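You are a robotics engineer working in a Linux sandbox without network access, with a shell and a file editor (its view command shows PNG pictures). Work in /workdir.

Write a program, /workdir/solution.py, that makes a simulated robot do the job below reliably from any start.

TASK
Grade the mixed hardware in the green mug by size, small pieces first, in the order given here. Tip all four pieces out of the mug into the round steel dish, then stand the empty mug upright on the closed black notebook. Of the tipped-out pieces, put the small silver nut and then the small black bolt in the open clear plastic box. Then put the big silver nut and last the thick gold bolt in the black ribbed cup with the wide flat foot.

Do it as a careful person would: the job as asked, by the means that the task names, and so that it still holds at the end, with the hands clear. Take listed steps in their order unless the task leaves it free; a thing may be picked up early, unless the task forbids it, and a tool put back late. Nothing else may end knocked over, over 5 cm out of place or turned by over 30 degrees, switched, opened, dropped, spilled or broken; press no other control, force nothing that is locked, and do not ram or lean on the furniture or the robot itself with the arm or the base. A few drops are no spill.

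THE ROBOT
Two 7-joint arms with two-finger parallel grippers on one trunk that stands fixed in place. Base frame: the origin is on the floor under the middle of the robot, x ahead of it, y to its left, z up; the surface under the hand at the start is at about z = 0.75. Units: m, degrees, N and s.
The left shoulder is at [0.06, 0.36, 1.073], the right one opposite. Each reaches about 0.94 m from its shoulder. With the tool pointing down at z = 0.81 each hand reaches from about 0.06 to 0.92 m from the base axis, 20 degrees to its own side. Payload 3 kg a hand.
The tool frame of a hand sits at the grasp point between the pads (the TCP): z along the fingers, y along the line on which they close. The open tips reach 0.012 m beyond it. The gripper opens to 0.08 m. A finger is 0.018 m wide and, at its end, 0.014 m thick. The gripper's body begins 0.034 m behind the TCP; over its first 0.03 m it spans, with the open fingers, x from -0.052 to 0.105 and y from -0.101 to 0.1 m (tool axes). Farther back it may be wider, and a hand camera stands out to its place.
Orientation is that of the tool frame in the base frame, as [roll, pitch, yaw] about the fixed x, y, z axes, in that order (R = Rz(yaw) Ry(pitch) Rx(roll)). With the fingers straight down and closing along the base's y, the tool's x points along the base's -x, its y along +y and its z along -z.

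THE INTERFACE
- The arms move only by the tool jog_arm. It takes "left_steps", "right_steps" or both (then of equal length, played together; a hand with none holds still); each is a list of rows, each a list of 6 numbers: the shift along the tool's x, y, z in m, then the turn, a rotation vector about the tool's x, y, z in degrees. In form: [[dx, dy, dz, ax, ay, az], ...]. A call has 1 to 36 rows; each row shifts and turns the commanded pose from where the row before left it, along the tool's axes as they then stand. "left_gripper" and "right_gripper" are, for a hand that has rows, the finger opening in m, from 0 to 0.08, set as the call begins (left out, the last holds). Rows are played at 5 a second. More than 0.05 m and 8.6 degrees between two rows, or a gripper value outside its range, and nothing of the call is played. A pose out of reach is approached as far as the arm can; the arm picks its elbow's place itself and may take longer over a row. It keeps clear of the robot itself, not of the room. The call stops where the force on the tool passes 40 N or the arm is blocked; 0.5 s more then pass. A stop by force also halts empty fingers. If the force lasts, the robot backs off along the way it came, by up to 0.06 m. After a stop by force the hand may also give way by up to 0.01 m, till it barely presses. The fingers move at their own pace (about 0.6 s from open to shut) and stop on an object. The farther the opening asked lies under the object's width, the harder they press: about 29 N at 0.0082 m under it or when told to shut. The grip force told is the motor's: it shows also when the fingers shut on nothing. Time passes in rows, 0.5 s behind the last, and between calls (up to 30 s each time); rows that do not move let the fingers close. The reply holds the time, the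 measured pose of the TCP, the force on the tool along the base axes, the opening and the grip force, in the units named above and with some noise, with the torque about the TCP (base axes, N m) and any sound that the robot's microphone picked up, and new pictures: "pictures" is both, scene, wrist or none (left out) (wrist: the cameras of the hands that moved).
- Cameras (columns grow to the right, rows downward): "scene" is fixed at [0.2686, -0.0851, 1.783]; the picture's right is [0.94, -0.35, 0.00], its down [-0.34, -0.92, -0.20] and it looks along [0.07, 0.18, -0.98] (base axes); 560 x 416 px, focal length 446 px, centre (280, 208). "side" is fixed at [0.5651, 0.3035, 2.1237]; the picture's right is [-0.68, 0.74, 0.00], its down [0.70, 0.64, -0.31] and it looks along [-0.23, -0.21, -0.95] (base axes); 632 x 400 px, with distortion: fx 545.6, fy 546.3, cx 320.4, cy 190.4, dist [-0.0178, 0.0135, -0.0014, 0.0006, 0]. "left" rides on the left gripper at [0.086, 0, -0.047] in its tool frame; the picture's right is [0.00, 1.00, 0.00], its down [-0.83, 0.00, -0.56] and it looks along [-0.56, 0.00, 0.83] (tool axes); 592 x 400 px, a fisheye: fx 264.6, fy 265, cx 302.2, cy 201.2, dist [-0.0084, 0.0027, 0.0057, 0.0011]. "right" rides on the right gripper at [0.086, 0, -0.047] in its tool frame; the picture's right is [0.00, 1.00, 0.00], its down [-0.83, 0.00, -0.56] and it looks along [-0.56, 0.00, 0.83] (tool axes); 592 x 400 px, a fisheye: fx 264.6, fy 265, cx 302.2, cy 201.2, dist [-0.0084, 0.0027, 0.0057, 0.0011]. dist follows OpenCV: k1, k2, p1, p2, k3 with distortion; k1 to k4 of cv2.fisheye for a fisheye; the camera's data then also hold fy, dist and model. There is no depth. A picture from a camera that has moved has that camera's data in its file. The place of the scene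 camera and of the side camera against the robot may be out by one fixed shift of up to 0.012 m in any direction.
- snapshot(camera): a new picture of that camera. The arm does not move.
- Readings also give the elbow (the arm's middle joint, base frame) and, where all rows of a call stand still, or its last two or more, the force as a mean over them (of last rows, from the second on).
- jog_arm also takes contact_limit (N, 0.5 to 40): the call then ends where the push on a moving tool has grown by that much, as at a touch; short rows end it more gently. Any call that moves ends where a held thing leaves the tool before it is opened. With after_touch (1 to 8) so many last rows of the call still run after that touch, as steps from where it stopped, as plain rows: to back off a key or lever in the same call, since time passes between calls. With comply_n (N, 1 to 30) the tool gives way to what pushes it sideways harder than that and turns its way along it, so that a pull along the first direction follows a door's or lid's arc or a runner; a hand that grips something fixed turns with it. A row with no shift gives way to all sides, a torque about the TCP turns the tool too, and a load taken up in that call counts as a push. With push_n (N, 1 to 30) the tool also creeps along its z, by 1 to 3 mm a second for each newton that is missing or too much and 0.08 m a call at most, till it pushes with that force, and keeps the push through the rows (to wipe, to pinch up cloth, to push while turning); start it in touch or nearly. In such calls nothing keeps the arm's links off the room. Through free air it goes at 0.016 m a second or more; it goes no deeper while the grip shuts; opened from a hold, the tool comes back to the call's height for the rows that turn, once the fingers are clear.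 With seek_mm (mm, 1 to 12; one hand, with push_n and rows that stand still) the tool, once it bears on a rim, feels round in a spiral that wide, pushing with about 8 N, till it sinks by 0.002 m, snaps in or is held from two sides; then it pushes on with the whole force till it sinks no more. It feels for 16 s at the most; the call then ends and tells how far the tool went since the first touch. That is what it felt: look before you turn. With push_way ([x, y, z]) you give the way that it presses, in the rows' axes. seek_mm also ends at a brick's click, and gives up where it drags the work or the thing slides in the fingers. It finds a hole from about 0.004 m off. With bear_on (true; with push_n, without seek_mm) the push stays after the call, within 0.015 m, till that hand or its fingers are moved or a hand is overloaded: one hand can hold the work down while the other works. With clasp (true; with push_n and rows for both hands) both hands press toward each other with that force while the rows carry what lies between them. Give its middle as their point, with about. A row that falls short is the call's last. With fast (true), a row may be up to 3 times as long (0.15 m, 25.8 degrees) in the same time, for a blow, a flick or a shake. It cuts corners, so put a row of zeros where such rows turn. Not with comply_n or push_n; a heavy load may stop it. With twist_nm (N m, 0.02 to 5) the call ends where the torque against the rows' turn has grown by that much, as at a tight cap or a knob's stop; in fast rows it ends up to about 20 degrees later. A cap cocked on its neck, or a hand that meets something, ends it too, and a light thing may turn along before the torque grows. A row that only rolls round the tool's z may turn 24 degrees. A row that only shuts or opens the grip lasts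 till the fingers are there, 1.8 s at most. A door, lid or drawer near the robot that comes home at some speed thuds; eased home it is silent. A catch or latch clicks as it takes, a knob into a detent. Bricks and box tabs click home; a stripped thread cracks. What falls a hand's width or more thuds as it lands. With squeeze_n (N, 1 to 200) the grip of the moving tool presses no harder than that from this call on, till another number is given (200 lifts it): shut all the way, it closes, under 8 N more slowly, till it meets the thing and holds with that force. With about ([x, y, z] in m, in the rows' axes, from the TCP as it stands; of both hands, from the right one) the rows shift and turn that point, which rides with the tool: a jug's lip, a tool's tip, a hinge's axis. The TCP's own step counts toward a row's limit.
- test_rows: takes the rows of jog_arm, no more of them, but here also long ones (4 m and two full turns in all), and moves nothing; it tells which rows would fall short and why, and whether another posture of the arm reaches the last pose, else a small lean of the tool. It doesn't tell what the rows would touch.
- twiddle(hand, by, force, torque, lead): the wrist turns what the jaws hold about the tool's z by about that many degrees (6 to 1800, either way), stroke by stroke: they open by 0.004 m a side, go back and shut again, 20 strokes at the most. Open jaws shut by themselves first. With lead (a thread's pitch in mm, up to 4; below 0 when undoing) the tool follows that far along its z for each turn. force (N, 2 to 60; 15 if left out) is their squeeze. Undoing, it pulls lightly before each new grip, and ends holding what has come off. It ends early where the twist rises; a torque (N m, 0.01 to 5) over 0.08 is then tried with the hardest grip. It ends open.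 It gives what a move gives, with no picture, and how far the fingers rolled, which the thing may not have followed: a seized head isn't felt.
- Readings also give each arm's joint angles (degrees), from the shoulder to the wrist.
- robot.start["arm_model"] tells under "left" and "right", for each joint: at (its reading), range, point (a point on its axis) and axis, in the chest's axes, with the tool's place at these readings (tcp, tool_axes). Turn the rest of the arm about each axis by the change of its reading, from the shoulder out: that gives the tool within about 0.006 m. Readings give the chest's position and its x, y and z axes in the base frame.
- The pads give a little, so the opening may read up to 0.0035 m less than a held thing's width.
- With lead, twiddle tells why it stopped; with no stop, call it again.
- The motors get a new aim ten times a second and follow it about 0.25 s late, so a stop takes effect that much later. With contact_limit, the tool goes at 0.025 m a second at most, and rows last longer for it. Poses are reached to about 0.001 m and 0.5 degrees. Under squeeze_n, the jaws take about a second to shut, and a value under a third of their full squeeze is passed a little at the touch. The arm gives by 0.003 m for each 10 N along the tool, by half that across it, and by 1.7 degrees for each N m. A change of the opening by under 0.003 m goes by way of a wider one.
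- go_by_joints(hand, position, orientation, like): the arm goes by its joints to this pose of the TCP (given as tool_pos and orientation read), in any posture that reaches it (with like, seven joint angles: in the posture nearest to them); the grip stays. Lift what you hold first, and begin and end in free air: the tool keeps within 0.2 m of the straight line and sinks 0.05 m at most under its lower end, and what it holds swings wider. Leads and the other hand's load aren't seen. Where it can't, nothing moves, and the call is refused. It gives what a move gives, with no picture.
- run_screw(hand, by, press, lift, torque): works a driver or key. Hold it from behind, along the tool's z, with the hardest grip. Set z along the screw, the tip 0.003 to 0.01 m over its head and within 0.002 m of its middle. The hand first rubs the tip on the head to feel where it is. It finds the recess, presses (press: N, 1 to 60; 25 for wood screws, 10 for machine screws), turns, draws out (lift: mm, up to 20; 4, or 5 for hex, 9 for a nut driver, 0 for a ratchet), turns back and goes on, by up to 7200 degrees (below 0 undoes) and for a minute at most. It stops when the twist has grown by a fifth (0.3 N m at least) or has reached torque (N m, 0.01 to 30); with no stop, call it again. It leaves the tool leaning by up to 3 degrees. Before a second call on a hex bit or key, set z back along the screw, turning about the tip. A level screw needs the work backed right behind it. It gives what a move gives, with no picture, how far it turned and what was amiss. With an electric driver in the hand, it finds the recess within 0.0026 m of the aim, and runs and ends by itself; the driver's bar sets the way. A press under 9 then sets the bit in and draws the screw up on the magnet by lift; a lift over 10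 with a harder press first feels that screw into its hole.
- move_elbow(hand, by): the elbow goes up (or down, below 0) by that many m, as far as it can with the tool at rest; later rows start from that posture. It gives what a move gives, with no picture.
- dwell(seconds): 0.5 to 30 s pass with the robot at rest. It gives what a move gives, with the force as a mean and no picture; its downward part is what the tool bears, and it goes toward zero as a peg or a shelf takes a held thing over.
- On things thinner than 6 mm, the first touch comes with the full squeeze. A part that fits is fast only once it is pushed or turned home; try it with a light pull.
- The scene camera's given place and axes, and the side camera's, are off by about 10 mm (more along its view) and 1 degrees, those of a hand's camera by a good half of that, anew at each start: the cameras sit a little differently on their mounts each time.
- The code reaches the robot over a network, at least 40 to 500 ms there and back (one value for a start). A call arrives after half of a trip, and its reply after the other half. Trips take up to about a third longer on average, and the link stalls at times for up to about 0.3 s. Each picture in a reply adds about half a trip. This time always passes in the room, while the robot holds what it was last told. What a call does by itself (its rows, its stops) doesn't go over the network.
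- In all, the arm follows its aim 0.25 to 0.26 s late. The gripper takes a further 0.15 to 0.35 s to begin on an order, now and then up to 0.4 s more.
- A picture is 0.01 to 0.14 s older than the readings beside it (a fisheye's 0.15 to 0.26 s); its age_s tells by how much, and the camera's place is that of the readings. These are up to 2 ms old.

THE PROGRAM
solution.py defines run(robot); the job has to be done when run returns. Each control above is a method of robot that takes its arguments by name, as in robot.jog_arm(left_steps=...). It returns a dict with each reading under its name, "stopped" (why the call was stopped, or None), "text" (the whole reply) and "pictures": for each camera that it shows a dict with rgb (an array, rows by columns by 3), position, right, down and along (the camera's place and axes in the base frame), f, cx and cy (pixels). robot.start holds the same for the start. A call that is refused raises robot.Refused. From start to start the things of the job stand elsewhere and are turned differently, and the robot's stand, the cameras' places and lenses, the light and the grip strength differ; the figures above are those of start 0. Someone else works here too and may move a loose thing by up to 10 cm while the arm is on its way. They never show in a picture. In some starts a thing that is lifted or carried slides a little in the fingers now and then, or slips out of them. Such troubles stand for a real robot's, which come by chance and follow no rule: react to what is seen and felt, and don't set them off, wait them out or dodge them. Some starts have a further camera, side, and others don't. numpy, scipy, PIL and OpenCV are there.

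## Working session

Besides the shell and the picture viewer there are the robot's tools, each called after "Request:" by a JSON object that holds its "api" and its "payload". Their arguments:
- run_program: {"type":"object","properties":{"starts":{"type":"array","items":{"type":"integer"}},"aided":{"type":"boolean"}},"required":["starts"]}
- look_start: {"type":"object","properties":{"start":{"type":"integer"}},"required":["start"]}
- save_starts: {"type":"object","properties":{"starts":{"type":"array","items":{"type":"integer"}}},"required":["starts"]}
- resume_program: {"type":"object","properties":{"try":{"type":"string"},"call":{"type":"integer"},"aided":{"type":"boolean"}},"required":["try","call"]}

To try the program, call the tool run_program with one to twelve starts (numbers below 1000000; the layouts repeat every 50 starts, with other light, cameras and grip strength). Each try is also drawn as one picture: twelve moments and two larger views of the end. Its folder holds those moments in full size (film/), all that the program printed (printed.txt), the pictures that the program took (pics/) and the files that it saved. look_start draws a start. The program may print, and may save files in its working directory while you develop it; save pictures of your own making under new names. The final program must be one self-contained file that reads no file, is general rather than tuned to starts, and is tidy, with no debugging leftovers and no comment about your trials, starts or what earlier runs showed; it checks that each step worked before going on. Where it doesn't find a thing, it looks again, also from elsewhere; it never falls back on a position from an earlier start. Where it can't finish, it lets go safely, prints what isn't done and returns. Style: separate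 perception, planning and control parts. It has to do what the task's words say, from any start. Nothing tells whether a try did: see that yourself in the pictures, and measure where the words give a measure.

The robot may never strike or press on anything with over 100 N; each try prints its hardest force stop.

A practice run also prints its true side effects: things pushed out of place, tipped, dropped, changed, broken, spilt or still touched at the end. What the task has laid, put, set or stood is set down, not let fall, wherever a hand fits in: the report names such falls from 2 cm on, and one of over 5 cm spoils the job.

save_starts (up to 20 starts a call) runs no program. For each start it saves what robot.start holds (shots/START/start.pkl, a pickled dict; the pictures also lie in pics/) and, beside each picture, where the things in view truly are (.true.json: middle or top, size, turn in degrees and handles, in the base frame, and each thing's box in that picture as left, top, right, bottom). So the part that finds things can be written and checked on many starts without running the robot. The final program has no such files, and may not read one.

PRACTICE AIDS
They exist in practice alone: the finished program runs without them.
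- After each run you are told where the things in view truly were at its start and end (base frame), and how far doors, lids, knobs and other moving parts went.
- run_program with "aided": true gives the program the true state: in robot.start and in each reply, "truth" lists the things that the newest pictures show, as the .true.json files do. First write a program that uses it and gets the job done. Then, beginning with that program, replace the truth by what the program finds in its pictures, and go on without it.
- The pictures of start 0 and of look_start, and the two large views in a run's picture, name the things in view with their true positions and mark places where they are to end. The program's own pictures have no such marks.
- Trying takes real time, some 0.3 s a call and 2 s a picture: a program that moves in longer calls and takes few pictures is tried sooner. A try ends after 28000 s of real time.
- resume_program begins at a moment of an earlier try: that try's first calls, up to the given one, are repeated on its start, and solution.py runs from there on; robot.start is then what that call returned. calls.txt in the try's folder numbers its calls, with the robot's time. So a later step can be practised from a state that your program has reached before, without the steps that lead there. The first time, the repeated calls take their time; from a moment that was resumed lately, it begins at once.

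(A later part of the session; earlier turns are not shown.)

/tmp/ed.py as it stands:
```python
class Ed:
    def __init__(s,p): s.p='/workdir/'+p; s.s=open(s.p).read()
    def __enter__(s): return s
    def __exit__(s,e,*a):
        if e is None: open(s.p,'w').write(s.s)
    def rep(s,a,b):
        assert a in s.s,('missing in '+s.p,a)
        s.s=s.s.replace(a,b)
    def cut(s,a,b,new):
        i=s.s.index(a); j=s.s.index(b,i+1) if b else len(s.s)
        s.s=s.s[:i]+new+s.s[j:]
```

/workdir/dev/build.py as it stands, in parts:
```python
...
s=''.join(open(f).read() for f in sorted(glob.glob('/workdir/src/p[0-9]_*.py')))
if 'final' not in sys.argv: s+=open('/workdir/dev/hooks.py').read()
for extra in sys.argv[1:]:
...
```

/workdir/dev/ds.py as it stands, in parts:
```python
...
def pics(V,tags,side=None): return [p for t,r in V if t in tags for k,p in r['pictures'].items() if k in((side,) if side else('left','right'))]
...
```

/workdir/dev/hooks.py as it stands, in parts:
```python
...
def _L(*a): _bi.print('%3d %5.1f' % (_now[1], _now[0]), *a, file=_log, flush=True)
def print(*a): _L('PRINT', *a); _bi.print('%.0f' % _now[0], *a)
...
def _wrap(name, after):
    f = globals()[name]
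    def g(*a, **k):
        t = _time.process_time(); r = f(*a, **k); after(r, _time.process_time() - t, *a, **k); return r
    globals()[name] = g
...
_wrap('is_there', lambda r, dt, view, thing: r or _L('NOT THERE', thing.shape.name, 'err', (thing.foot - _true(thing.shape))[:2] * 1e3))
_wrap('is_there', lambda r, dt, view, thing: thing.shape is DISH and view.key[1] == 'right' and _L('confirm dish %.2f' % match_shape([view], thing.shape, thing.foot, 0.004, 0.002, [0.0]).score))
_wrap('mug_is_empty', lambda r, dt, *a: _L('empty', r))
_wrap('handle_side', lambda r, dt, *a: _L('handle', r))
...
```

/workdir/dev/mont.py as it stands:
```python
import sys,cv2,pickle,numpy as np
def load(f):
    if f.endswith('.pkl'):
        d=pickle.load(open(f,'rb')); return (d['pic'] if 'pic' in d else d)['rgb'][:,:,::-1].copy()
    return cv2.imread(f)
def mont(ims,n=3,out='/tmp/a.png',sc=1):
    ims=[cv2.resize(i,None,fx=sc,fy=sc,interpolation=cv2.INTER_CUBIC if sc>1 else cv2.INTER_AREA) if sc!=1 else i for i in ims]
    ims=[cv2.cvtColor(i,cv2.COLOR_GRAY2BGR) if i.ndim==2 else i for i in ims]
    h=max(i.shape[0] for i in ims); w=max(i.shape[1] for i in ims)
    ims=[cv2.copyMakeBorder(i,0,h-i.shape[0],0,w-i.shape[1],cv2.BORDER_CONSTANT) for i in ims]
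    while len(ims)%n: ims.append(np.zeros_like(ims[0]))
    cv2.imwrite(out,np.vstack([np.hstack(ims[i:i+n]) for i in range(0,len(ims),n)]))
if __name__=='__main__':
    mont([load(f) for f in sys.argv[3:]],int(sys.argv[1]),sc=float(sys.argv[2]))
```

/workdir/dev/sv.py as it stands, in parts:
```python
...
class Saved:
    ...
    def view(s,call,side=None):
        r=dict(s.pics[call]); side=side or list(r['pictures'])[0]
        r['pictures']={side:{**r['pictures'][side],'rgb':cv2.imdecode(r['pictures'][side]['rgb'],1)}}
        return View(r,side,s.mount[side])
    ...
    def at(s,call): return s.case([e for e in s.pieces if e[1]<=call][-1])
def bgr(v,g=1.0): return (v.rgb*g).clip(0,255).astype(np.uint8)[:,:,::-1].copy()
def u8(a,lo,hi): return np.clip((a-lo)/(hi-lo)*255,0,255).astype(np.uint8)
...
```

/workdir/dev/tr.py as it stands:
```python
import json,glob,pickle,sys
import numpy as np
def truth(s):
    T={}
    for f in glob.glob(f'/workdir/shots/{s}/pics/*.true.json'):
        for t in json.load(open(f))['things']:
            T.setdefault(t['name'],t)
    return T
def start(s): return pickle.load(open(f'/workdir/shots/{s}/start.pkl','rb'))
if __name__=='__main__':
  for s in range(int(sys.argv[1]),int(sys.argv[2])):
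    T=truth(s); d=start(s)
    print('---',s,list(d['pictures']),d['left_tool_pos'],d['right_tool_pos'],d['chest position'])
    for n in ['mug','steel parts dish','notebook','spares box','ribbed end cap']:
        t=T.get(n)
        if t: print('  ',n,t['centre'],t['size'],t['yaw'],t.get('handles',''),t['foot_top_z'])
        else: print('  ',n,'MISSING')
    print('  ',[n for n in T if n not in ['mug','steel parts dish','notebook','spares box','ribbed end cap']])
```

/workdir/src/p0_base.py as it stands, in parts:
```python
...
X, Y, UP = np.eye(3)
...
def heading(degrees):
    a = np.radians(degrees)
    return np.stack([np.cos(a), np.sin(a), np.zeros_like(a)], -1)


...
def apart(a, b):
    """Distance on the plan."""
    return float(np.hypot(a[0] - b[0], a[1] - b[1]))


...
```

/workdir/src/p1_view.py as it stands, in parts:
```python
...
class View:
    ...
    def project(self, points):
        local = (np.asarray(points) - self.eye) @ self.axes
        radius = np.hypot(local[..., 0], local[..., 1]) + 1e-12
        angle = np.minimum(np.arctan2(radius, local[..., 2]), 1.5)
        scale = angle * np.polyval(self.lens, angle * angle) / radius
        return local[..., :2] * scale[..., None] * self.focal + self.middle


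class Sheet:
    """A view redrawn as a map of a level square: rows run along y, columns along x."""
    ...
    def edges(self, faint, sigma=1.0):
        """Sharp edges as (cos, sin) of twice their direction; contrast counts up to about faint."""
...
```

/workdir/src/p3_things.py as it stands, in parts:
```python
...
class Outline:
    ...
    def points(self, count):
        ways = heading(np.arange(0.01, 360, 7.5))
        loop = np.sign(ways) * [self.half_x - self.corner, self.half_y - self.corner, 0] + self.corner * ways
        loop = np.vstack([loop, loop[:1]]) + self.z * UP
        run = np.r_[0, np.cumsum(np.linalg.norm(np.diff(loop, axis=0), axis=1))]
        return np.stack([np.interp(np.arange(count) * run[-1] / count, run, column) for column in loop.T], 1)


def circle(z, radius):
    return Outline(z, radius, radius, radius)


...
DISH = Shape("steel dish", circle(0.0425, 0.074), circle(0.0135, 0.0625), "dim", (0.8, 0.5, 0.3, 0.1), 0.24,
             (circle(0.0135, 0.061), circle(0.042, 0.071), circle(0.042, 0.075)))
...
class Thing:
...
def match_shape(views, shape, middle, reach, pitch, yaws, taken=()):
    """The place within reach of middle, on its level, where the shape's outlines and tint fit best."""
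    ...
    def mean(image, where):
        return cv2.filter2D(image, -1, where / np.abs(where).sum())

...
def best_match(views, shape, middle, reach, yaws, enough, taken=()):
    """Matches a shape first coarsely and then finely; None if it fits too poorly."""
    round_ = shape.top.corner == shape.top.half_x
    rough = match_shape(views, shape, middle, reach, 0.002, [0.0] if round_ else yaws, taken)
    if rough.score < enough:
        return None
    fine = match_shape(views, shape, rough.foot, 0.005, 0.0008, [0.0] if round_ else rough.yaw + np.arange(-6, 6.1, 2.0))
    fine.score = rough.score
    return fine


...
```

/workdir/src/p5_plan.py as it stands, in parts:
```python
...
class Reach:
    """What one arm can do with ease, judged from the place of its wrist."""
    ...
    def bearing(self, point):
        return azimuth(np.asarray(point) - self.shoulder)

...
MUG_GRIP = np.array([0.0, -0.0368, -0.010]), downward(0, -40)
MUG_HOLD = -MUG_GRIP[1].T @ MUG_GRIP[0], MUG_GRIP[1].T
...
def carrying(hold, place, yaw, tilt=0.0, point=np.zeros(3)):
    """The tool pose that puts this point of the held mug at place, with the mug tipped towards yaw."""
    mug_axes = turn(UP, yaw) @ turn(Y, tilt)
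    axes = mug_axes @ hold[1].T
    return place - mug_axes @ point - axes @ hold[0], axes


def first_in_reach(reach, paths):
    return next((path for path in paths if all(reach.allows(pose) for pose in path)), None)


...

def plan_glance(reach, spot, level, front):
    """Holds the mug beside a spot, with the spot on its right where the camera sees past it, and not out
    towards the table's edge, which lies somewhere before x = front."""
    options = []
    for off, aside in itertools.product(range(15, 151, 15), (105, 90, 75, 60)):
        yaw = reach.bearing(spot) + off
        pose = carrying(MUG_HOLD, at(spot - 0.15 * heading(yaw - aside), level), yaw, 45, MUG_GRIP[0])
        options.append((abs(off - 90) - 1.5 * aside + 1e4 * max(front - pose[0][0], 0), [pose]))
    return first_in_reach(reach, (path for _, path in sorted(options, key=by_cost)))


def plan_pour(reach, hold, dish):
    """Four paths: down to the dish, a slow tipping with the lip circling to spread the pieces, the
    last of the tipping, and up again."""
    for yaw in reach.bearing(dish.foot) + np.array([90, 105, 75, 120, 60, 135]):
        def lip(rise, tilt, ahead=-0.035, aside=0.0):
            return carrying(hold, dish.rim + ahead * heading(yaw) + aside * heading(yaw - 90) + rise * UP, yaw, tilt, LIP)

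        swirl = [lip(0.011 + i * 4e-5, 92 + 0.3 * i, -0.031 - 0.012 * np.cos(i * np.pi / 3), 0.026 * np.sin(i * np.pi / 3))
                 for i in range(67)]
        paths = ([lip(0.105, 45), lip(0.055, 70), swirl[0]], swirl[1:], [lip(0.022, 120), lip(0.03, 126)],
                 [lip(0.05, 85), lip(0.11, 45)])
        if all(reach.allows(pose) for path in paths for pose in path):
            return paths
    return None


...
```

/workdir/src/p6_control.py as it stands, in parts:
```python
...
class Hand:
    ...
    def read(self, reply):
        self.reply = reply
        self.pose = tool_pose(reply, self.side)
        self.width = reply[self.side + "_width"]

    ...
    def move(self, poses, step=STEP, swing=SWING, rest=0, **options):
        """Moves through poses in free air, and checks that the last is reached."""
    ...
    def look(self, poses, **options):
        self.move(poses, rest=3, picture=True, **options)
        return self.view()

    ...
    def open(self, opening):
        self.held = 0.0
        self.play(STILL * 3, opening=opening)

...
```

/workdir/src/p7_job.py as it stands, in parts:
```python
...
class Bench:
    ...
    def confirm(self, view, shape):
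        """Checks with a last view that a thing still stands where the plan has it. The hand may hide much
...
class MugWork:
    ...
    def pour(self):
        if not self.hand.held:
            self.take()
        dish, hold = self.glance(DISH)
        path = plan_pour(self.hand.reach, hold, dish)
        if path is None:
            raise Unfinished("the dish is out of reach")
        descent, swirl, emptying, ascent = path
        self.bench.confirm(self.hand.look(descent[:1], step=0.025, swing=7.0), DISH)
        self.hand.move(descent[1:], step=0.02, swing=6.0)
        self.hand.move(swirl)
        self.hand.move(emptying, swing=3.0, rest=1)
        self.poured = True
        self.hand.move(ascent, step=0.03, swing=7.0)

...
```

View /tmp/a.png

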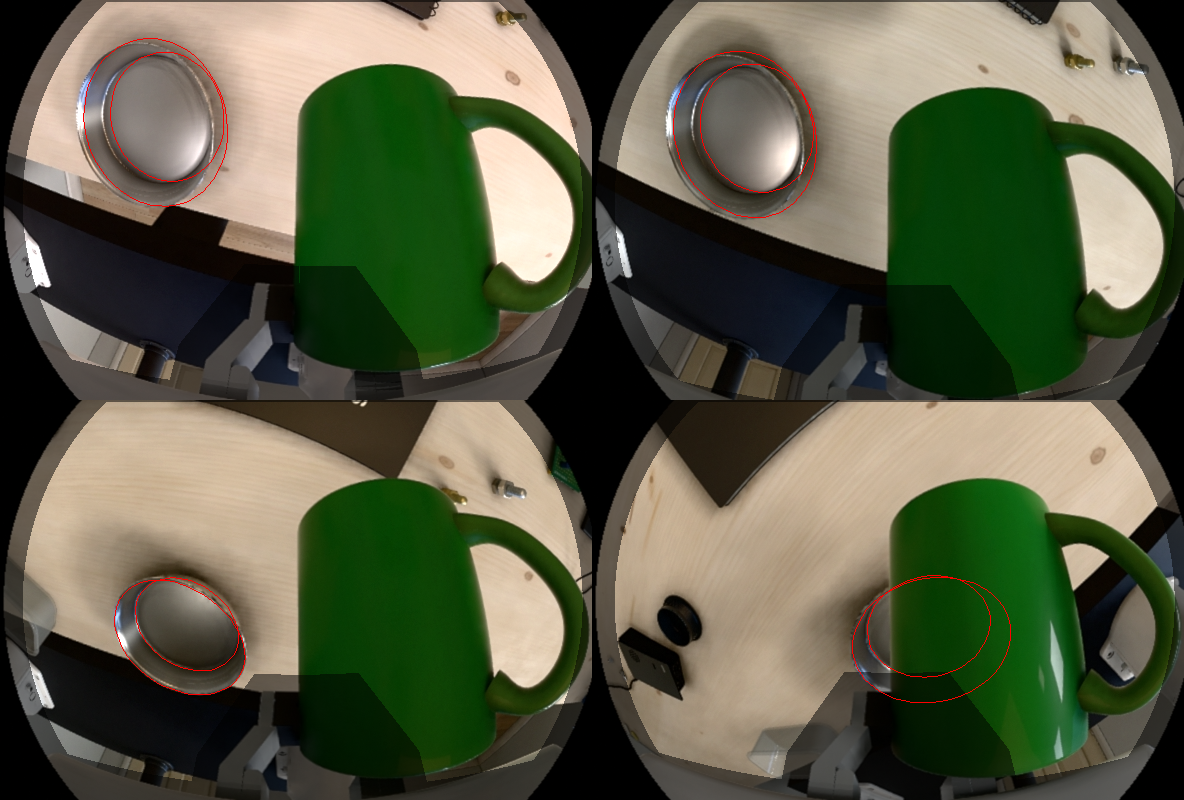

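```bash
cd /workdir && grep -E "^ 1[2-9] .* \. r" runs/024_start126/log.txt | cut -c1-170; grep -E "^ 1[2-9] .* \. r" runs/024_start139/log.txt | cut -c1-170;  grep -E "^ 1[2-5] .* \. r" runs/024_start135/log.txt runs/024_start110/log.txt | cut -c1-170; cat > /tmp/a.py <<'EOF'
exec(open('/workdir/dev/sv.py').read())
import tr,kin
reach=Reach([0.06,-0.36,1.073])
print(kin.Kin(tr.start(0),'right').lim.T)
for n,cs in (('024_start126',(13,15,17,19)),('024_start139',(13,15,17)),('024_start135',(13,15)),('024_start110',(13,15))):
    S=Saved(n)
    for c in cs:
        v=S.view(c); spot=[e for e in S.things if e[3]=='steel dish' and e[1]<c][-1][6][0]
        g=plan_glance(reach,spot,spot[2]+.175,spot[0])[0]
        print(n,c,(v.tool[0]-g[0])*1e3,np.degrees(Rotation.from_matrix(v.tool[1]@g[1].T).as_rotvec()),S.pics[c]['pictures']['right']['age_s'])
EOF
python3 /tmp/a.py
```

```text
 12  65.2   . r jog 4  [ 431.  -261.6  896.4] w6.5 f [ 0.2  1.  -3.4] q [  12    3  -10  145   40   62 -149]  
 13  69.0   . r jog 16  [ 366.3 -200.1  925.1] w6.5 f [ 0.6  0.2 -2.9] q [  22  -22    7  168    3   29 -169] PIC 
 14  72.7   . r jog 12  [442.8 -89.5 916.9] w6.5 f [-0.2  0.2 -2. ] q [ 12   1  25 144 -13  35 -87] PIC 
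 15  76.0   . r jog 12  [ 404.2 -209.8  926.2] w6.5 f [ 0.5 -0.2 -3.7] q [  15  -17   10  163    4   29 -172] PIC 
 16  79.5   . r jog 12  [440.4 -77.5 917.7] w6.5 f [ 0.1 -0.8 -3.2] q [ 10   2  28 143 -14  35 -86] PIC 
 17  82.4   . r jog 10  [ 366.  -204.   926.3] w6.5 f [ 0.7 -0.5 -3.5] q [  18  -23   12  168    4   31 -154] PIC 
 18  85.6   . r jog 10  [446.3 -77.8 918.1] w6.5 f [ 0.9  0.2 -3.2] q [  9   2  28 142 -14  36 -86] PIC 
 19  89.0   . r jog 12  [ 369.1 -204.1  925.9] w6.5 f [ 0.3 -0.3 -2.7] q [  17  -22   12  168    7   29 -172] PIC 
 12  68.3   . r jog 4  [ 380.1 -209.7  894.9] w6.4 f [ 0.8  0.6 -4. ] q [  31   -4  -20  154   45   56 -146]  
 13  72.2   . r jog 16  [ 353.8 -175.9  925.4] w6.4 f [-0.4  0.  -3. ] q [  34  -22   -3  168   -3   29 -166] PIC 
 14  76.0   . r jog 12  [418.  -56.1 914.9] w6.4 f [ 0.3  0.2 -3.1] q [ 27   2  14 143 -13  35 -87] PIC 
 15  78.7   . r jog 8  [ 350.9 -184.8  926.7] w6.4 f [ 0.4 -0.1 -3.6] q [  28  -23    5  168   -4   33 -118] PIC 
 16  82.1   . r jog 10  [416.5 -49.7 915.1] w6.4 f [-0.5  0.3 -2.6] q [ 27   2  15 143 -13  35 -87] PIC 
 17  84.7   . r jog 8  [ 349.8 -178.4  927.5] w6.4 f [ 0.6  0.  -3.4] q [  29  -23    4  168   -4   32 -134] PIC 
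 18  88.1   . r jog 9  [422.6 -46.8 915.6] w6.4 f [-1.4  0.3 -2.4] q [ 26   3  16 142 -14  35 -87] PIC 
 19  91.6   . r jog 12  [ 353.7 -178.7  926.4] w6.4 f [-0.5 -0.4 -3.4] q [  32  -22    0  168   -2   30 -165] PIC 
runs/024_start135/log.txt: 12  65.9   . r jog 5  [ 379.1 -256.9  894.6] w6.3 f [ 0.   1.  -3.8] q [  35   -4  -32  154   37   59 -150]  
runs/024_start135/log.txt: 13  69.5   . r jog 15  [ 414.4 -225.   924.9] w6.2 f [-0.8 -0.8 -3.9] q [  39  -16  -20  162  -12   30 -164] PIC 
runs/024_start135/log.txt: 14  73.1   . r jog 12  [ 385.6 -143.3  916.3] w6.2 f [ 0.5  0.6 -4.4] q [ 34 -11   0 158 -10  32 -91] PIC 
runs/024_start135/log.txt: 15  76.3   . r jog 12  [ 416.8 -226.   926.1] w6.2 f [ 0.7 -0.4 -3.3] q [  38  -16  -20  162  -12   29 -165] PIC 
runs/024_start110/log.txt: 12  66.3   . r jog 5  [ 380.9 -262.3  896.4] w6.3 f [ 0.2  0.3 -4.6] q [  30   -5  -28  154   38   59 -148]  
runs/024_start110/log.txt: 13  70.1   . r jog 16  [ 391.4 -225.8  924.9] w6.2 f [-0.3 -0.4 -3.2] q [  32  -20  -12  166   -9   29 -167] PIC 
runs/024_start110/log.txt: 14  73.8   . r jog 12  [ 389.5 -119.1  919.7] w6.2 f [ 0.2 -1.  -3. ] q [ 27  -9  11 155 -10  33 -90] PIC 
runs/024_start110/log.txt: 15  77.0   . r jog 12  [ 390.6 -227.2  925.6] w6.2 f [ 0.2  0.1 -3.6] q [  32  -20  -12  166  -10   29 -166] PIC 
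[[-164.  -99. -164.    6. -164.  -33. -209.]
 [ 164.   99.  164.  174.  164.  179.  119.]]
024_start126 13 [ 0.123  0.697 -0.159] [ 0.043  0.219 -0.064] 0.195
024_start126 15 [0.056 0.279 0.941] [-0.167  0.268 -0.594] 0.205
024_start126 17 [0.    0.    1.041] [-0.199  0.4   -0.217] 0.219
024_start126 19 [-0.738  0.294  0.641] [-0.096 -0.025 -0.189] 0.211
024_start139 13 [ 1.248 -0.495  0.111] [0.271 0.419 0.027] 0.172
024_start139 15 [-1.012  2.872  1.411] [-0.134  0.178 -0.206] 0.193
024_start139 17 [-1.161  0.239  2.211] [-0.063  0.214 -0.065] 0.173
024_start135 13 [-0.958  0.54  -0.256] [-0.218  0.461  0.113] 0.201
024_start135 15 [1.62  0.512 0.944] [ 0.314 -0.025  0.242] 0.195
024_start110 13 [ 0.096  0.986 -0.714] [-0.246  0.138  0.04 ] 0.192
024_start110 15 [-0.704 -0.414 -0.014] [-0.054  0.193 -0.543] 0.172
```

```bash
cd /workdir && cat > /tmp/a.py <<'EOF'
exec(open('/workdir/dev/sv.py').read())
import dataclasses
ims=[]
for n,c in (('024_start126',13),('024_start139',13),('024_start110',13)):
    S=Saved(n); v=S.view(c); im=bgr(v,1.1)
    e=[e for e in S.things if e[1]==13][0]; true=at(e[7],e[6][0][2])
    big=cv2.resize(im[20:300,40:280],None,fx=2,fy=2,interpolation=cv2.INTER_CUBIC)
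    for o in (DISH.top,DISH.base):
        for p in (v.project(true+o.points(40))-[40,20])*2+.5: cv2.circle(big,tuple(int(x) for x in p),1,(0,0,255),-1)
    s=Sheet(v,true+DISH.top.z*UP,0.1,0.002); ed=s.edges(0.1,1.2)
    m=np.hstack([bgr(s),cv2.cvtColor(u8(np.linalg.norm(ed,axis=2),0,1),cv2.COLOR_GRAY2BGR)])
    ims.append(np.vstack([big,cv2.resize(m,(480,240))]))
    for p in (true,e[6][0]):
        print(n,[round(match_shape([v],dataclasses.replace(DISH,weights=tuple(np.eye(4)[i])),p,0.0021,0.002,[0.]).score,2) for i in range(4)],round(match_shape([v],DISH,p,0.0021,0.002,[0.]).score,2))
    print(S.mount['right']*1e3)
cv2.imwrite('/tmp/a.png',np.hstack(ims))
EOF
python3 /tmp/a.py
```

```text
024_start126 [0.27, 0.13, 0.14, 0.55] 0.36
024_start126 [0.18, 0.19, 0.23, 0.54] 0.35
[  0.6  -0.2  -1.3 -15.1  -7.6 -14.9]
024_start139 [0.22, 0.3, 0.06, 0.54] 0.31
024_start139 [0.18, 0.13, 0.22, 0.53] 0.33
[-0.7 -7.2 -1.7 -4.5  4.6 -5.7]
024_start110 [0.49, 0.22, 0.2, 0.65] 0.6
024_start110 [0.49, 0.22, 0.2, 0.65] 0.58
[ 0.3  0.8  2.9 -5.1  2.4 -7.7]
```

View /tmp/a.png

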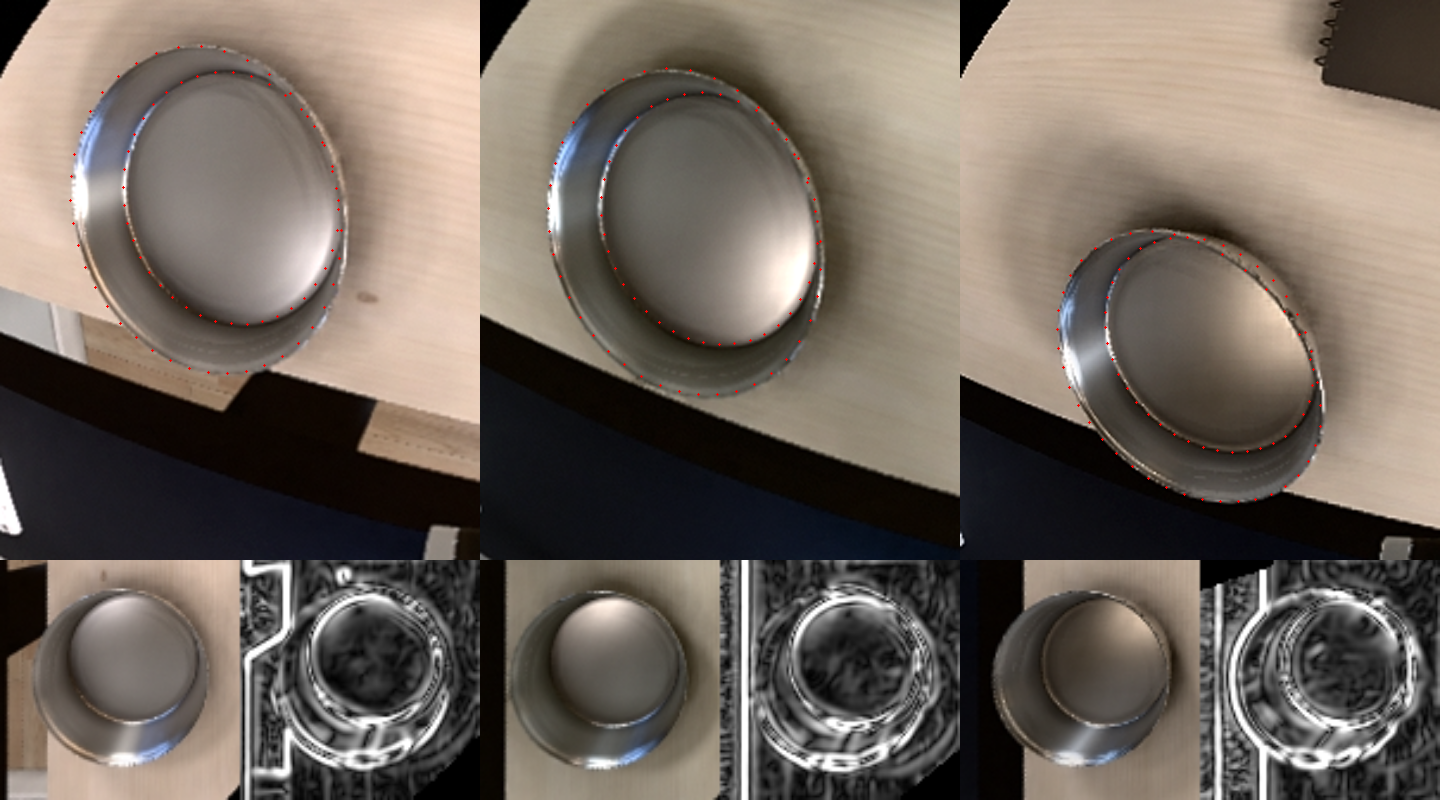

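```bash
cd /workdir && cat > dev/t27.py <<'EOF'
exec(open('/workdir/dev/sv.py').read())
for d in sorted(glob.glob('/workdir/runs/018_*')+glob.glob('/workdir/runs/02[34]_*'))[int(sys.argv[1])::2]:
    n=d.split('/')[-1]; S=Saved(n)
    for e in S.things:
        if e[3]!='steel dish' or not e[6] or e[7] is None or len(e[2])!=1: continue
        V=[S.view(*k) for k in e[2]]
        r=match_shape(V,DISH,e[4],e[5],0.002,[0.0])
        out=[]
        for reach,p in ((0.005,0.0008),(0.016,0.0008),(0.016,0.0012)):
            f=match_shape(V,DISH,r.foot,reach,p,[0.0]); out.append('%.2f %4.1f'%(f.score,apart(f.foot,e[7])*1e3))
        f=match_shape(V,DISH,e[4],e[5],0.0012,[0.0])
        print(n,e[1],'rough %.2f %4.1f'%(r.score,apart(r.foot,e[7])*1e3),out,'all1.2 %.2f %4.1f'%(f.score,apart(f.foot,e[7])*1e3))
EOF
export OMP_NUM_THREADS=1; python3 dev/t27.py 0 > /tmp/o0 & python3 dev/t27.py 1 > /tmp/o1; wait; cat /tmp/o0 /tmp/o1 | sort
```

```text
018_start27 12 rough 0.43  3.4 ['0.46  1.3', '0.46  1.3', '0.45  1.8'] all1.2 0.46  2.0
018_start28 12 rough 0.48  1.1 ['0.47  2.1', '0.47  2.1', '0.48  1.1'] all1.2 0.49  1.0
018_start29 12 rough 0.51  3.3 ['0.50  1.2', '0.50  1.2', '0.53  1.7'] all1.2 0.54  2.1
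018_start30 12 rough 0.54  2.2 ['0.52  2.7', '0.52  2.7', '0.54  2.5'] all1.2 0.54  2.9
018_start31 12 rough 0.47  3.7 ['0.57  1.4', '0.57  1.4', '0.52  2.4'] all1.2 0.53  1.6
018_start32 12 rough 0.35 10.5 ['0.26 11.2', '0.43  2.4', '0.31  3.0'] all1.2 0.31  3.0
018_start33 12 rough 0.40  2.9 ['0.39  0.9', '0.39  0.9', '0.41  1.8'] all1.2 0.41  1.6
018_start34 12 rough 0.58  1.3 ['0.61  0.8', '0.61  0.8', '0.62  0.8'] all1.2 0.62  0.8
023_start100 13 rough 0.49  1.4 ['0.52  0.9', '0.52  0.9', '0.54  0.4'] all1.2 0.54  0.4
023_start101 13 rough 0.47  3.4 ['0.45  1.3', '0.45  1.3', '0.48  2.9'] all1.2 0.48  2.3
023_start103 13 rough 0.54  2.4 ['0.47  1.1', '0.47  1.1', '0.53  0.8'] all1.2 0.54  1.2
023_start104 23 rough 0.67  0.8 ['0.72  0.2', '0.72  0.2', '0.73  0.8'] all1.2 0.72  0.7
023_start106 13 rough 0.53  0.8 ['0.51  0.8', '0.51  0.8', '0.53  0.8'] all1.2 0.53  0.8
023_start127 17 rough 0.44  2.9 ['0.47  0.9', '0.47  0.9', '0.46  0.9'] all1.2 0.46  0.8
023_start127 36 rough 0.39  1.3 ['0.32  2.0', '0.32  2.0', '0.38  1.4'] all1.2 0.37  0.6
023_start127 37 rough 0.55  2.4 ['0.78  1.1', '0.78  1.1', '0.73  1.7'] all1.2 0.74  1.8
023_start55 18 rough 0.56  2.2 ['0.56  0.4', '0.56  0.4', '0.58  0.6'] all1.2 0.58  0.6
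023_start55 42 rough 0.55  2.8 ['0.73  1.6', '0.73  1.6', '0.71  1.6'] all1.2 0.71  1.6
023_start55 43 rough 0.68  1.6 ['0.80  1.2', '0.80  1.2', '0.78  1.2'] all1.2 0.78  1.2
024_start102 13 rough 0.63  1.3 ['0.56  1.0', '0.56  1.0', '0.64  1.1'] all1.2 0.64  0.4
024_start102 15 rough 0.63  1.0 ['0.53  0.6', '0.53  0.6', '0.63  0.2'] all1.2 0.63  0.2
024_start104 13 rough 0.50  1.3 ['0.54  0.2', '0.54  0.2', '0.51  1.3'] all1.2 0.52  0.8
024_start104 15 rough 0.47  0.2 ['0.53  0.2', '0.53  0.2', '0.53  0.2'] all1.2 0.53  0.2
024_start110 13 rough 0.58  0.6 ['0.52  0.6', '0.52  0.6', '0.59  0.6'] all1.2 0.59  0.6
024_start110 15 rough 0.60  0.6 ['0.51  0.6', '0.51  0.6', '0.59  0.6'] all1.2 0.59  0.6
024_start112 13 rough 0.46  2.2 ['0.48  0.9', '0.48  0.9', '0.51  1.1'] all1.2 0.51  1.1
024_start112 15 rough 0.46  0.9 ['0.49  0.9', '0.49  0.9', '0.52  0.9'] all1.2 0.52  0.9
024_start125 13 rough 0.50  1.6 ['0.42  0.7', '0.42  0.7', '0.47  1.2'] all1.2 0.47  0.4
024_start125 15 rough 0.48  0.7 ['0.44  0.7', '0.44  0.7', '0.48  0.7'] all1.2 0.48  0.7
024_start126 13 rough 0.37 12.9 ['0.20 14.1', '0.37  0.7', '0.38  0.8'] all1.2 0.37  1.2
024_start126 15 rough 0.34  1.5 ['0.35  3.6', '0.35  3.6', '0.33  3.1'] all1.2 0.34  3.3
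024_start126 17 rough 0.36  9.4 ['0.20  8.0', '0.34  1.3', '0.34  1.6'] all1.2 0.35  1.7
024_start126 19 rough 0.37 11.8 ['0.19  9.0', '0.33  3.8', '0.35  0.2'] all1.2 0.35  0.2
024_start135 13 rough 0.54  1.8 ['0.40  1.8', '0.40  1.8', '0.48  1.8'] all1.2 0.48  1.8
024_start135 15 rough 0.54  1.8 ['0.38  2.6', '0.38  2.6', '0.44  2.0'] all1.2 0.44  2.0
024_start139 13 rough 0.33 10.0 ['0.19 11.7', '0.41  1.4', '0.33  1.0'] all1.2 0.34  1.4
024_start139 15 rough 0.28  1.0 ['0.30  2.2', '0.30  2.2', '0.28  2.6'] all1.2 0.28  2.2
024_start139 17 rough 0.32  6.4 ['0.17  5.6', '0.29  1.5', '0.27  1.0'] all1.2 0.27  1.0
024_start139 19 rough 0.34  9.7 ['0.18 11.2', '0.36  1.8', '0.31  4.1'] all1.2 0.31  4.1
024_start139 21 rough 0.29  1.5 ['0.29  1.8', '0.29  1.8', '0.27  3.1'] all1.2 0.27  2.8
024_start139 23 rough 0.33  8.5 ['0.19  7.0', '0.31  2.2', '0.28  1.5'] all1.2 0.28  1.8
024_start139 25 rough 0.31  1.7 ['0.32  1.8', '0.32  1.8', '0.28  1.8'] all1.2 0.28  1.8
024_start139 27 rough 0.33  7.1 ['0.19  1.8', '0.31  2.2', '0.28  1.4'] all1.2 0.28  1.8
```

```bash
cd /workdir && cat > /tmp/e.py <<'EOF'
import sys; sys.path.insert(0,'/workdir/dev')
from ed import Ed
with Ed('src/p5_plan.py') as e:
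    e.cut('def plan_glance(','def plan_pour(','''def plan_glance(reach, spot, level, front):
    """Holds the mug beside a spot, with the spot on its right where the camera sees past it. The mug keeps
    off the shoulder and off the table's edge, which lies somewhere before x = front."""
    options = []
    for off, aside in itertools.product(range(15, 151, 15), (105, 90, 75, 60)):
        place = at(spot - 0.15 * heading(reach.bearing(spot) + off - aside), level)
        too_near = max(front - place[0], 0.365 - apart(place, reach.shoulder), 0)
        options.append((abs(off - 90) - 1.5 * aside + 1e4 * too_near,
                        [carrying(MUG_HOLD, place, reach.bearing(spot) + off, 45, MUG_GRIP[0])]))
    return first_in_reach(reach, (path for _, path in sorted(options, key=by_cost)))


''')
with Ed('src/p7_job.py') as e:
    e.rep('''        self.bench.confirm(self.hand.look(descent[:1], step=0.025, swing=7.0), DISH)
        self.hand.move(descent[1:], step=0.02, swing=6.0)
''','''        self.hand.move(descent, step=0.02, swing=6.0)
''')
with Ed('src/p3_things.py') as e:
    e.rep('''    fine = match_shape(views, shape, rough.foot, 0.005, 0.0008, [0.0] if round_ else rough.yaw + np.arange(-6, 6.1, 2.0))
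''','''    yaws = [0.0] if round_ else rough.yaw + np.arange(-6, 6.1, 2.0)
    fine = match_shape(views, shape, rough.foot, 0.016 if shape is DISH else 0.005, 0.0008, yaws)
''')
with Ed('dev/hooks.py') as e:
    e.rep("_wrap('is_there', lambda r, dt, view, thing: thing.shape is DISH and view.key[1] == 'right' and _L('confirm dish %.2f' % match_shape([view], thing.shape, thing.foot, 0.004, 0.002, [0.0]).score))\n","")
EOF
python3 /tmp/e.py; OMP_NUM_THREADS=1 python3 dev/t25.py | sed 's/\.[0-9]\{2,3\}//g' | cut -d' ' -f1- | awk '{print}' | cut -c1-140; cat > dev/t28.py <<'EOF'
exec(open('/workdir/dev/sv.py').read())
R=[]
for d in sorted(glob.glob('/workdir/runs/02[34]_*')):
    n=d.split('/')[-1]; S=Saved(n)
    for e in S.things:
        if e[3]!='steel dish' or not e[6] or e[7] is None or len(e[2])==1: continue
        V=[S.view(*k) for k in e[2]]
        f=match_shape(V,DISH,e[6][0],0.016,0.0008,[0.0]); R.append((apart(e[6][0],e[7])*1e3,apart(f.foot,e[7])*1e3))
R=np.array(R); print(len(R),R.mean(0),R.max(0))
EOF
OMP_NUM_THREADS=1 python3 dev/t28.py
```

```text
0 mug [ 400. -179.] dish [370.  24.] yaw 201 aside 105 tcp [ 385 -125] rim [ 392 -162] e 0.0 0.2 margin 16.0 3 nb tcp [ 445 -113]
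1 mug [ 350. -229.] dish [338. -16.] yaw 201 aside 90 tcp [ 391 -155] rim [ 398 -192] e 0.0 0.2 margin 14.0 3 nb tcp [ 472 -160 ]
2 mug [ 350. -179.] dish [294.  67.] yaw 196 aside 105 tcp [297 -82] rim [ 300 -120 ] e 0.0 0.2 margin 10.0 3 nb tcp [ 441 -127]
3 mug [ 350. -279.] dish [400.  67.] yaw 201 aside 105 tcp [416 -82] rim [ 423 -118] e 0.0 0.2 margin 20.0 3 nb tcp [ 486 -184]
4 mug [ 350. -179.] dish [403. 142.] yaw 206 aside 105 tcp [430  -5] rim [440 -41] e 0.0 0.2 margin 24.0 3 nb tcp [ 435 -115]
5 mug [ 350. -229.] dish [408.  41.] yaw 199 aside 105 tcp [ 418 -108] rim [ 423 -145] e 0.0 0.2 margin 21.0 3 nb tcp [ 411 -177]
6 mug [ 350. -229.] dish [391.  94.] yaw 204 aside 105 tcp [414  -54] rim [422 -90.7  ] e 0.0 0.2 margin 21.0 3 nb tcp [ 393 -181]
7 mug [ 350. -229.] dish [317. -54.] yaw 200 aside 75 tcp [ 402 -176] rim [ 408 -213] e 0.0 0.2 margin 13.0 3 nb tcp [ 438 -168]
8 mug [ 400. -179.] dish [335.  67.] yaw 207 aside 105 tcp [366 -79] rim [ 377 -115] e 0.0 0.2 margin 18.0 3 nb tcp [439 -64 ]
9 mug [ 350. -229.] dish [303. -12.] yaw 205 aside 90 tcp [ 366 -147] rim [ 375  -184] e 0.0 0.1 margin 11.0 3 nb tcp [ 431 -162]
10 mug [ 350. -279.] dish [315. -98.] yaw 196 aside 60 tcp [ 422 -202 ] rim [ 425 -239] e 0.0 0.2 margin 15.0 3 nb tcp [ 410 -214]
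11 mug [ 350. -279.] dish [ 340. -107.] yaw 192 aside 75 tcp [ 408 -240] rim [ 409 -277] e 0.0 0.2 margin 10.0 3 nb tcp [ 436 -205]
12 mug [ 350. -279.] dish [308. -96.] yaw 197 aside 60 tcp [ 417 -198] rim [ 421 -235] e 0.0 0.2 margin 14.0 3 nb tcp [ 450 -204]
13 mug [ 350. -229.] dish [287.  -1.] yaw 208 aside 90 tcp [ 356 -133] rim [ 367 -169] e 0.0 0.2 margin 11.0 3 nb tcp [ 438  -130]
14 mug [ 400. -229.] dish [453.  40.] yaw 196 aside 105 tcp [ 454 -109] rim [ 457 -147] e 0.0 0.2 margin 27.0 3 nb tcp [ 480 -190]
15 mug [ 350. -229.] dish [305. -47.] yaw 202 aside 75 tcp [ 395 -166] rim [ 402  -203] e 0.0 0.2 margin 13.0 3 nb tcp [421 -80]
16 mug [ 550. -229.] dish [557.  48.] yaw 189 aside 90 tcp [581 -99] rim [ 580  -137] e 0.0 0.2 margin 51.0 3 nb tcp [ 653 -135]
17 mug [ 350. -229.] dish [363. -22.] yaw 198 aside 105 tcp [ 371 -171] rim [ 375 -208] e 0.0 0.2 margin 9.0 3 nb tcp [ 477 -179]
18 mug [ 350. -279.] dish [296. -84.] yaw 199 aside 60 tcp [ 410 -181] rim [ 415 -218] e 0.0 0.2 margin 14.0 3 nb tcp [ 437 -179]
19 mug [ 350. -229.] dish [303. -65.] yaw 201 aside 75 tcp [ 390  -187] rim [ 396 -224] e 0.0 0.2 margin 11.0 3 nb tcp [ 453 -141]
20 mug [ 350. -179.] dish [414.  65.] yaw 200 aside 105 tcp [427 -84] rim [ 433 -121] e 0.0 0.2 margin 23.0 3 nb tcp [ 413 -140]
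21 mug [ 350. -229.] dish [417. 106.] yaw 203 aside 105 tcp [436 -42] rim [444 -79.4  ] e 0.0 0.2 margin 22.0 3 nb tcp [ 435 -161]
22 mug [ 350. -229.] dish [341. -41.] yaw 199 aside 90 tcp [ 388 -183] rim [ 393 -220] e 0.0 0.1 margin 11.0 3 nb tcp [ 430 -160]
23 mug [ 350. -229.] dish [360. -84.] yaw 193 aside 75 tcp [ 429 -216] rim [ 430 -254] e 0.0 0.1 margin 15.0 3 nb tcp [ 427 -139]
24 mug [ 350. -229.] dish [321. -39.] yaw 201 aside 90 tcp [ 374 -179] rim [ 380  -216] e 0.0 0.2 margin 9.0 3 nb tcp [ 412 -140]
25 mug [ 400. -279.] dish [ 367. -144.] yaw 185 aside 75 tcp [ 418 -284] rim [ 414 -322] e 0.0 0.2 margin 10.0 3 nb tcp [ 440 -177 ]
26 mug [ 400. -279.] dish [364. -51.] yaw 195 aside 90 tcp [ 404 -195] rim [ 407 -232 ] e 0.0 0.1 margin 12.0 3 nb tcp [ 475 -199 ]
27 mug [ 350. -179.] dish [324. -38.] yaw 201 aside 90 tcp [ 376 -178] rim [ 383 -215 ] e 0.0 0.2 margin 9.0 3 nb tcp [442 -97]
28 mug [ 400. -229.] dish [383.  -8.] yaw 197 aside 105 tcp [ 389 -157] rim [ 393 -195] e 0.0 0.2 margin 13.0 3 nb tcp [ 462 -142]
29 mug [ 350. -179.] dish [335.  -2.] yaw 202 aside 90 tcp [ 392  -140] rim [ 399 -177] e 0.0 0.2 margin 15.0 3 nb tcp [436 -97]
30 mug [ 400. -229.] dish [377.  -6.] yaw 198 aside 105 tcp [ 385 -155] rim [ 390 -192] e 0.0 0.2 margin 13.0 3 nb tcp [ 460 -156]
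31 mug [ 350. -279.] dish [284. 102.] yaw 199 aside 105 tcp [294 -47 ] rim [300 -84] e 0.0 0.2 margin 12.0 3 nb tcp [ 440 -184]
32 mug [ 350. -229.] dish [327.  -8.] yaw 203 aside 90 tcp [ 385 -146 ] rim [ 392 -182] e 0.0 0.2 margin 14.0 3 nb tcp [ 406 -192]
33 mug [ 400. -229.] dish [344.  34.] yaw 204 aside 105 tcp [ 368 -114] rim [ 376 -150] e 0.0 0.2 margin 14.0 3 nb tcp [ 441 -174]
34 mug [ 400. -279.] dish [445. -24.] yaw 191 aside 90 tcp [ 473 -171] rim [ 474 -208] e 0.0 0.2 margin 25.0 3 nb tcp [ 530 -171]
35 mug [ 350. -279.] dish [ 313. -118.] yaw 194 aside 60 tcp [ 416 -226] rim [ 418 -263] e 0.0 0.2 margin 12.0 3 nb tcp [ 452 -199]
36 mug [ 400. -179.] dish [382. -33.] yaw 195 aside 105 tcp [ 383 -182] rim [ 386 -220 ] e 0.0 0.2 margin 10.0 3 nb tcp [ 486 -128]
37 mug [ 500. -179.] dish [578.  73.] yaw 190 aside 90 tcp [603 -74] rim [ 603 -112] e 0.0 0.2 margin 51.0 3 nb tcp [ 585 -212]
38 mug [ 400. -229.] dish [411.  35.] yaw 198 aside 105 tcp [ 419 -114 ] rim [ 424 -151] e 0.0 0.2 margin 22.0 3 nb tcp [496 -93]
39 mug [ 350. -229.] dish [338. -27.] yaw 200 aside 90 tcp [ 389 -167] rim [ 395 -204] e 0.0 0.1 margin 12.0 3 nb tcp [ 458 -165]
108 [1.8 1.8] [88.1 88.1]
```

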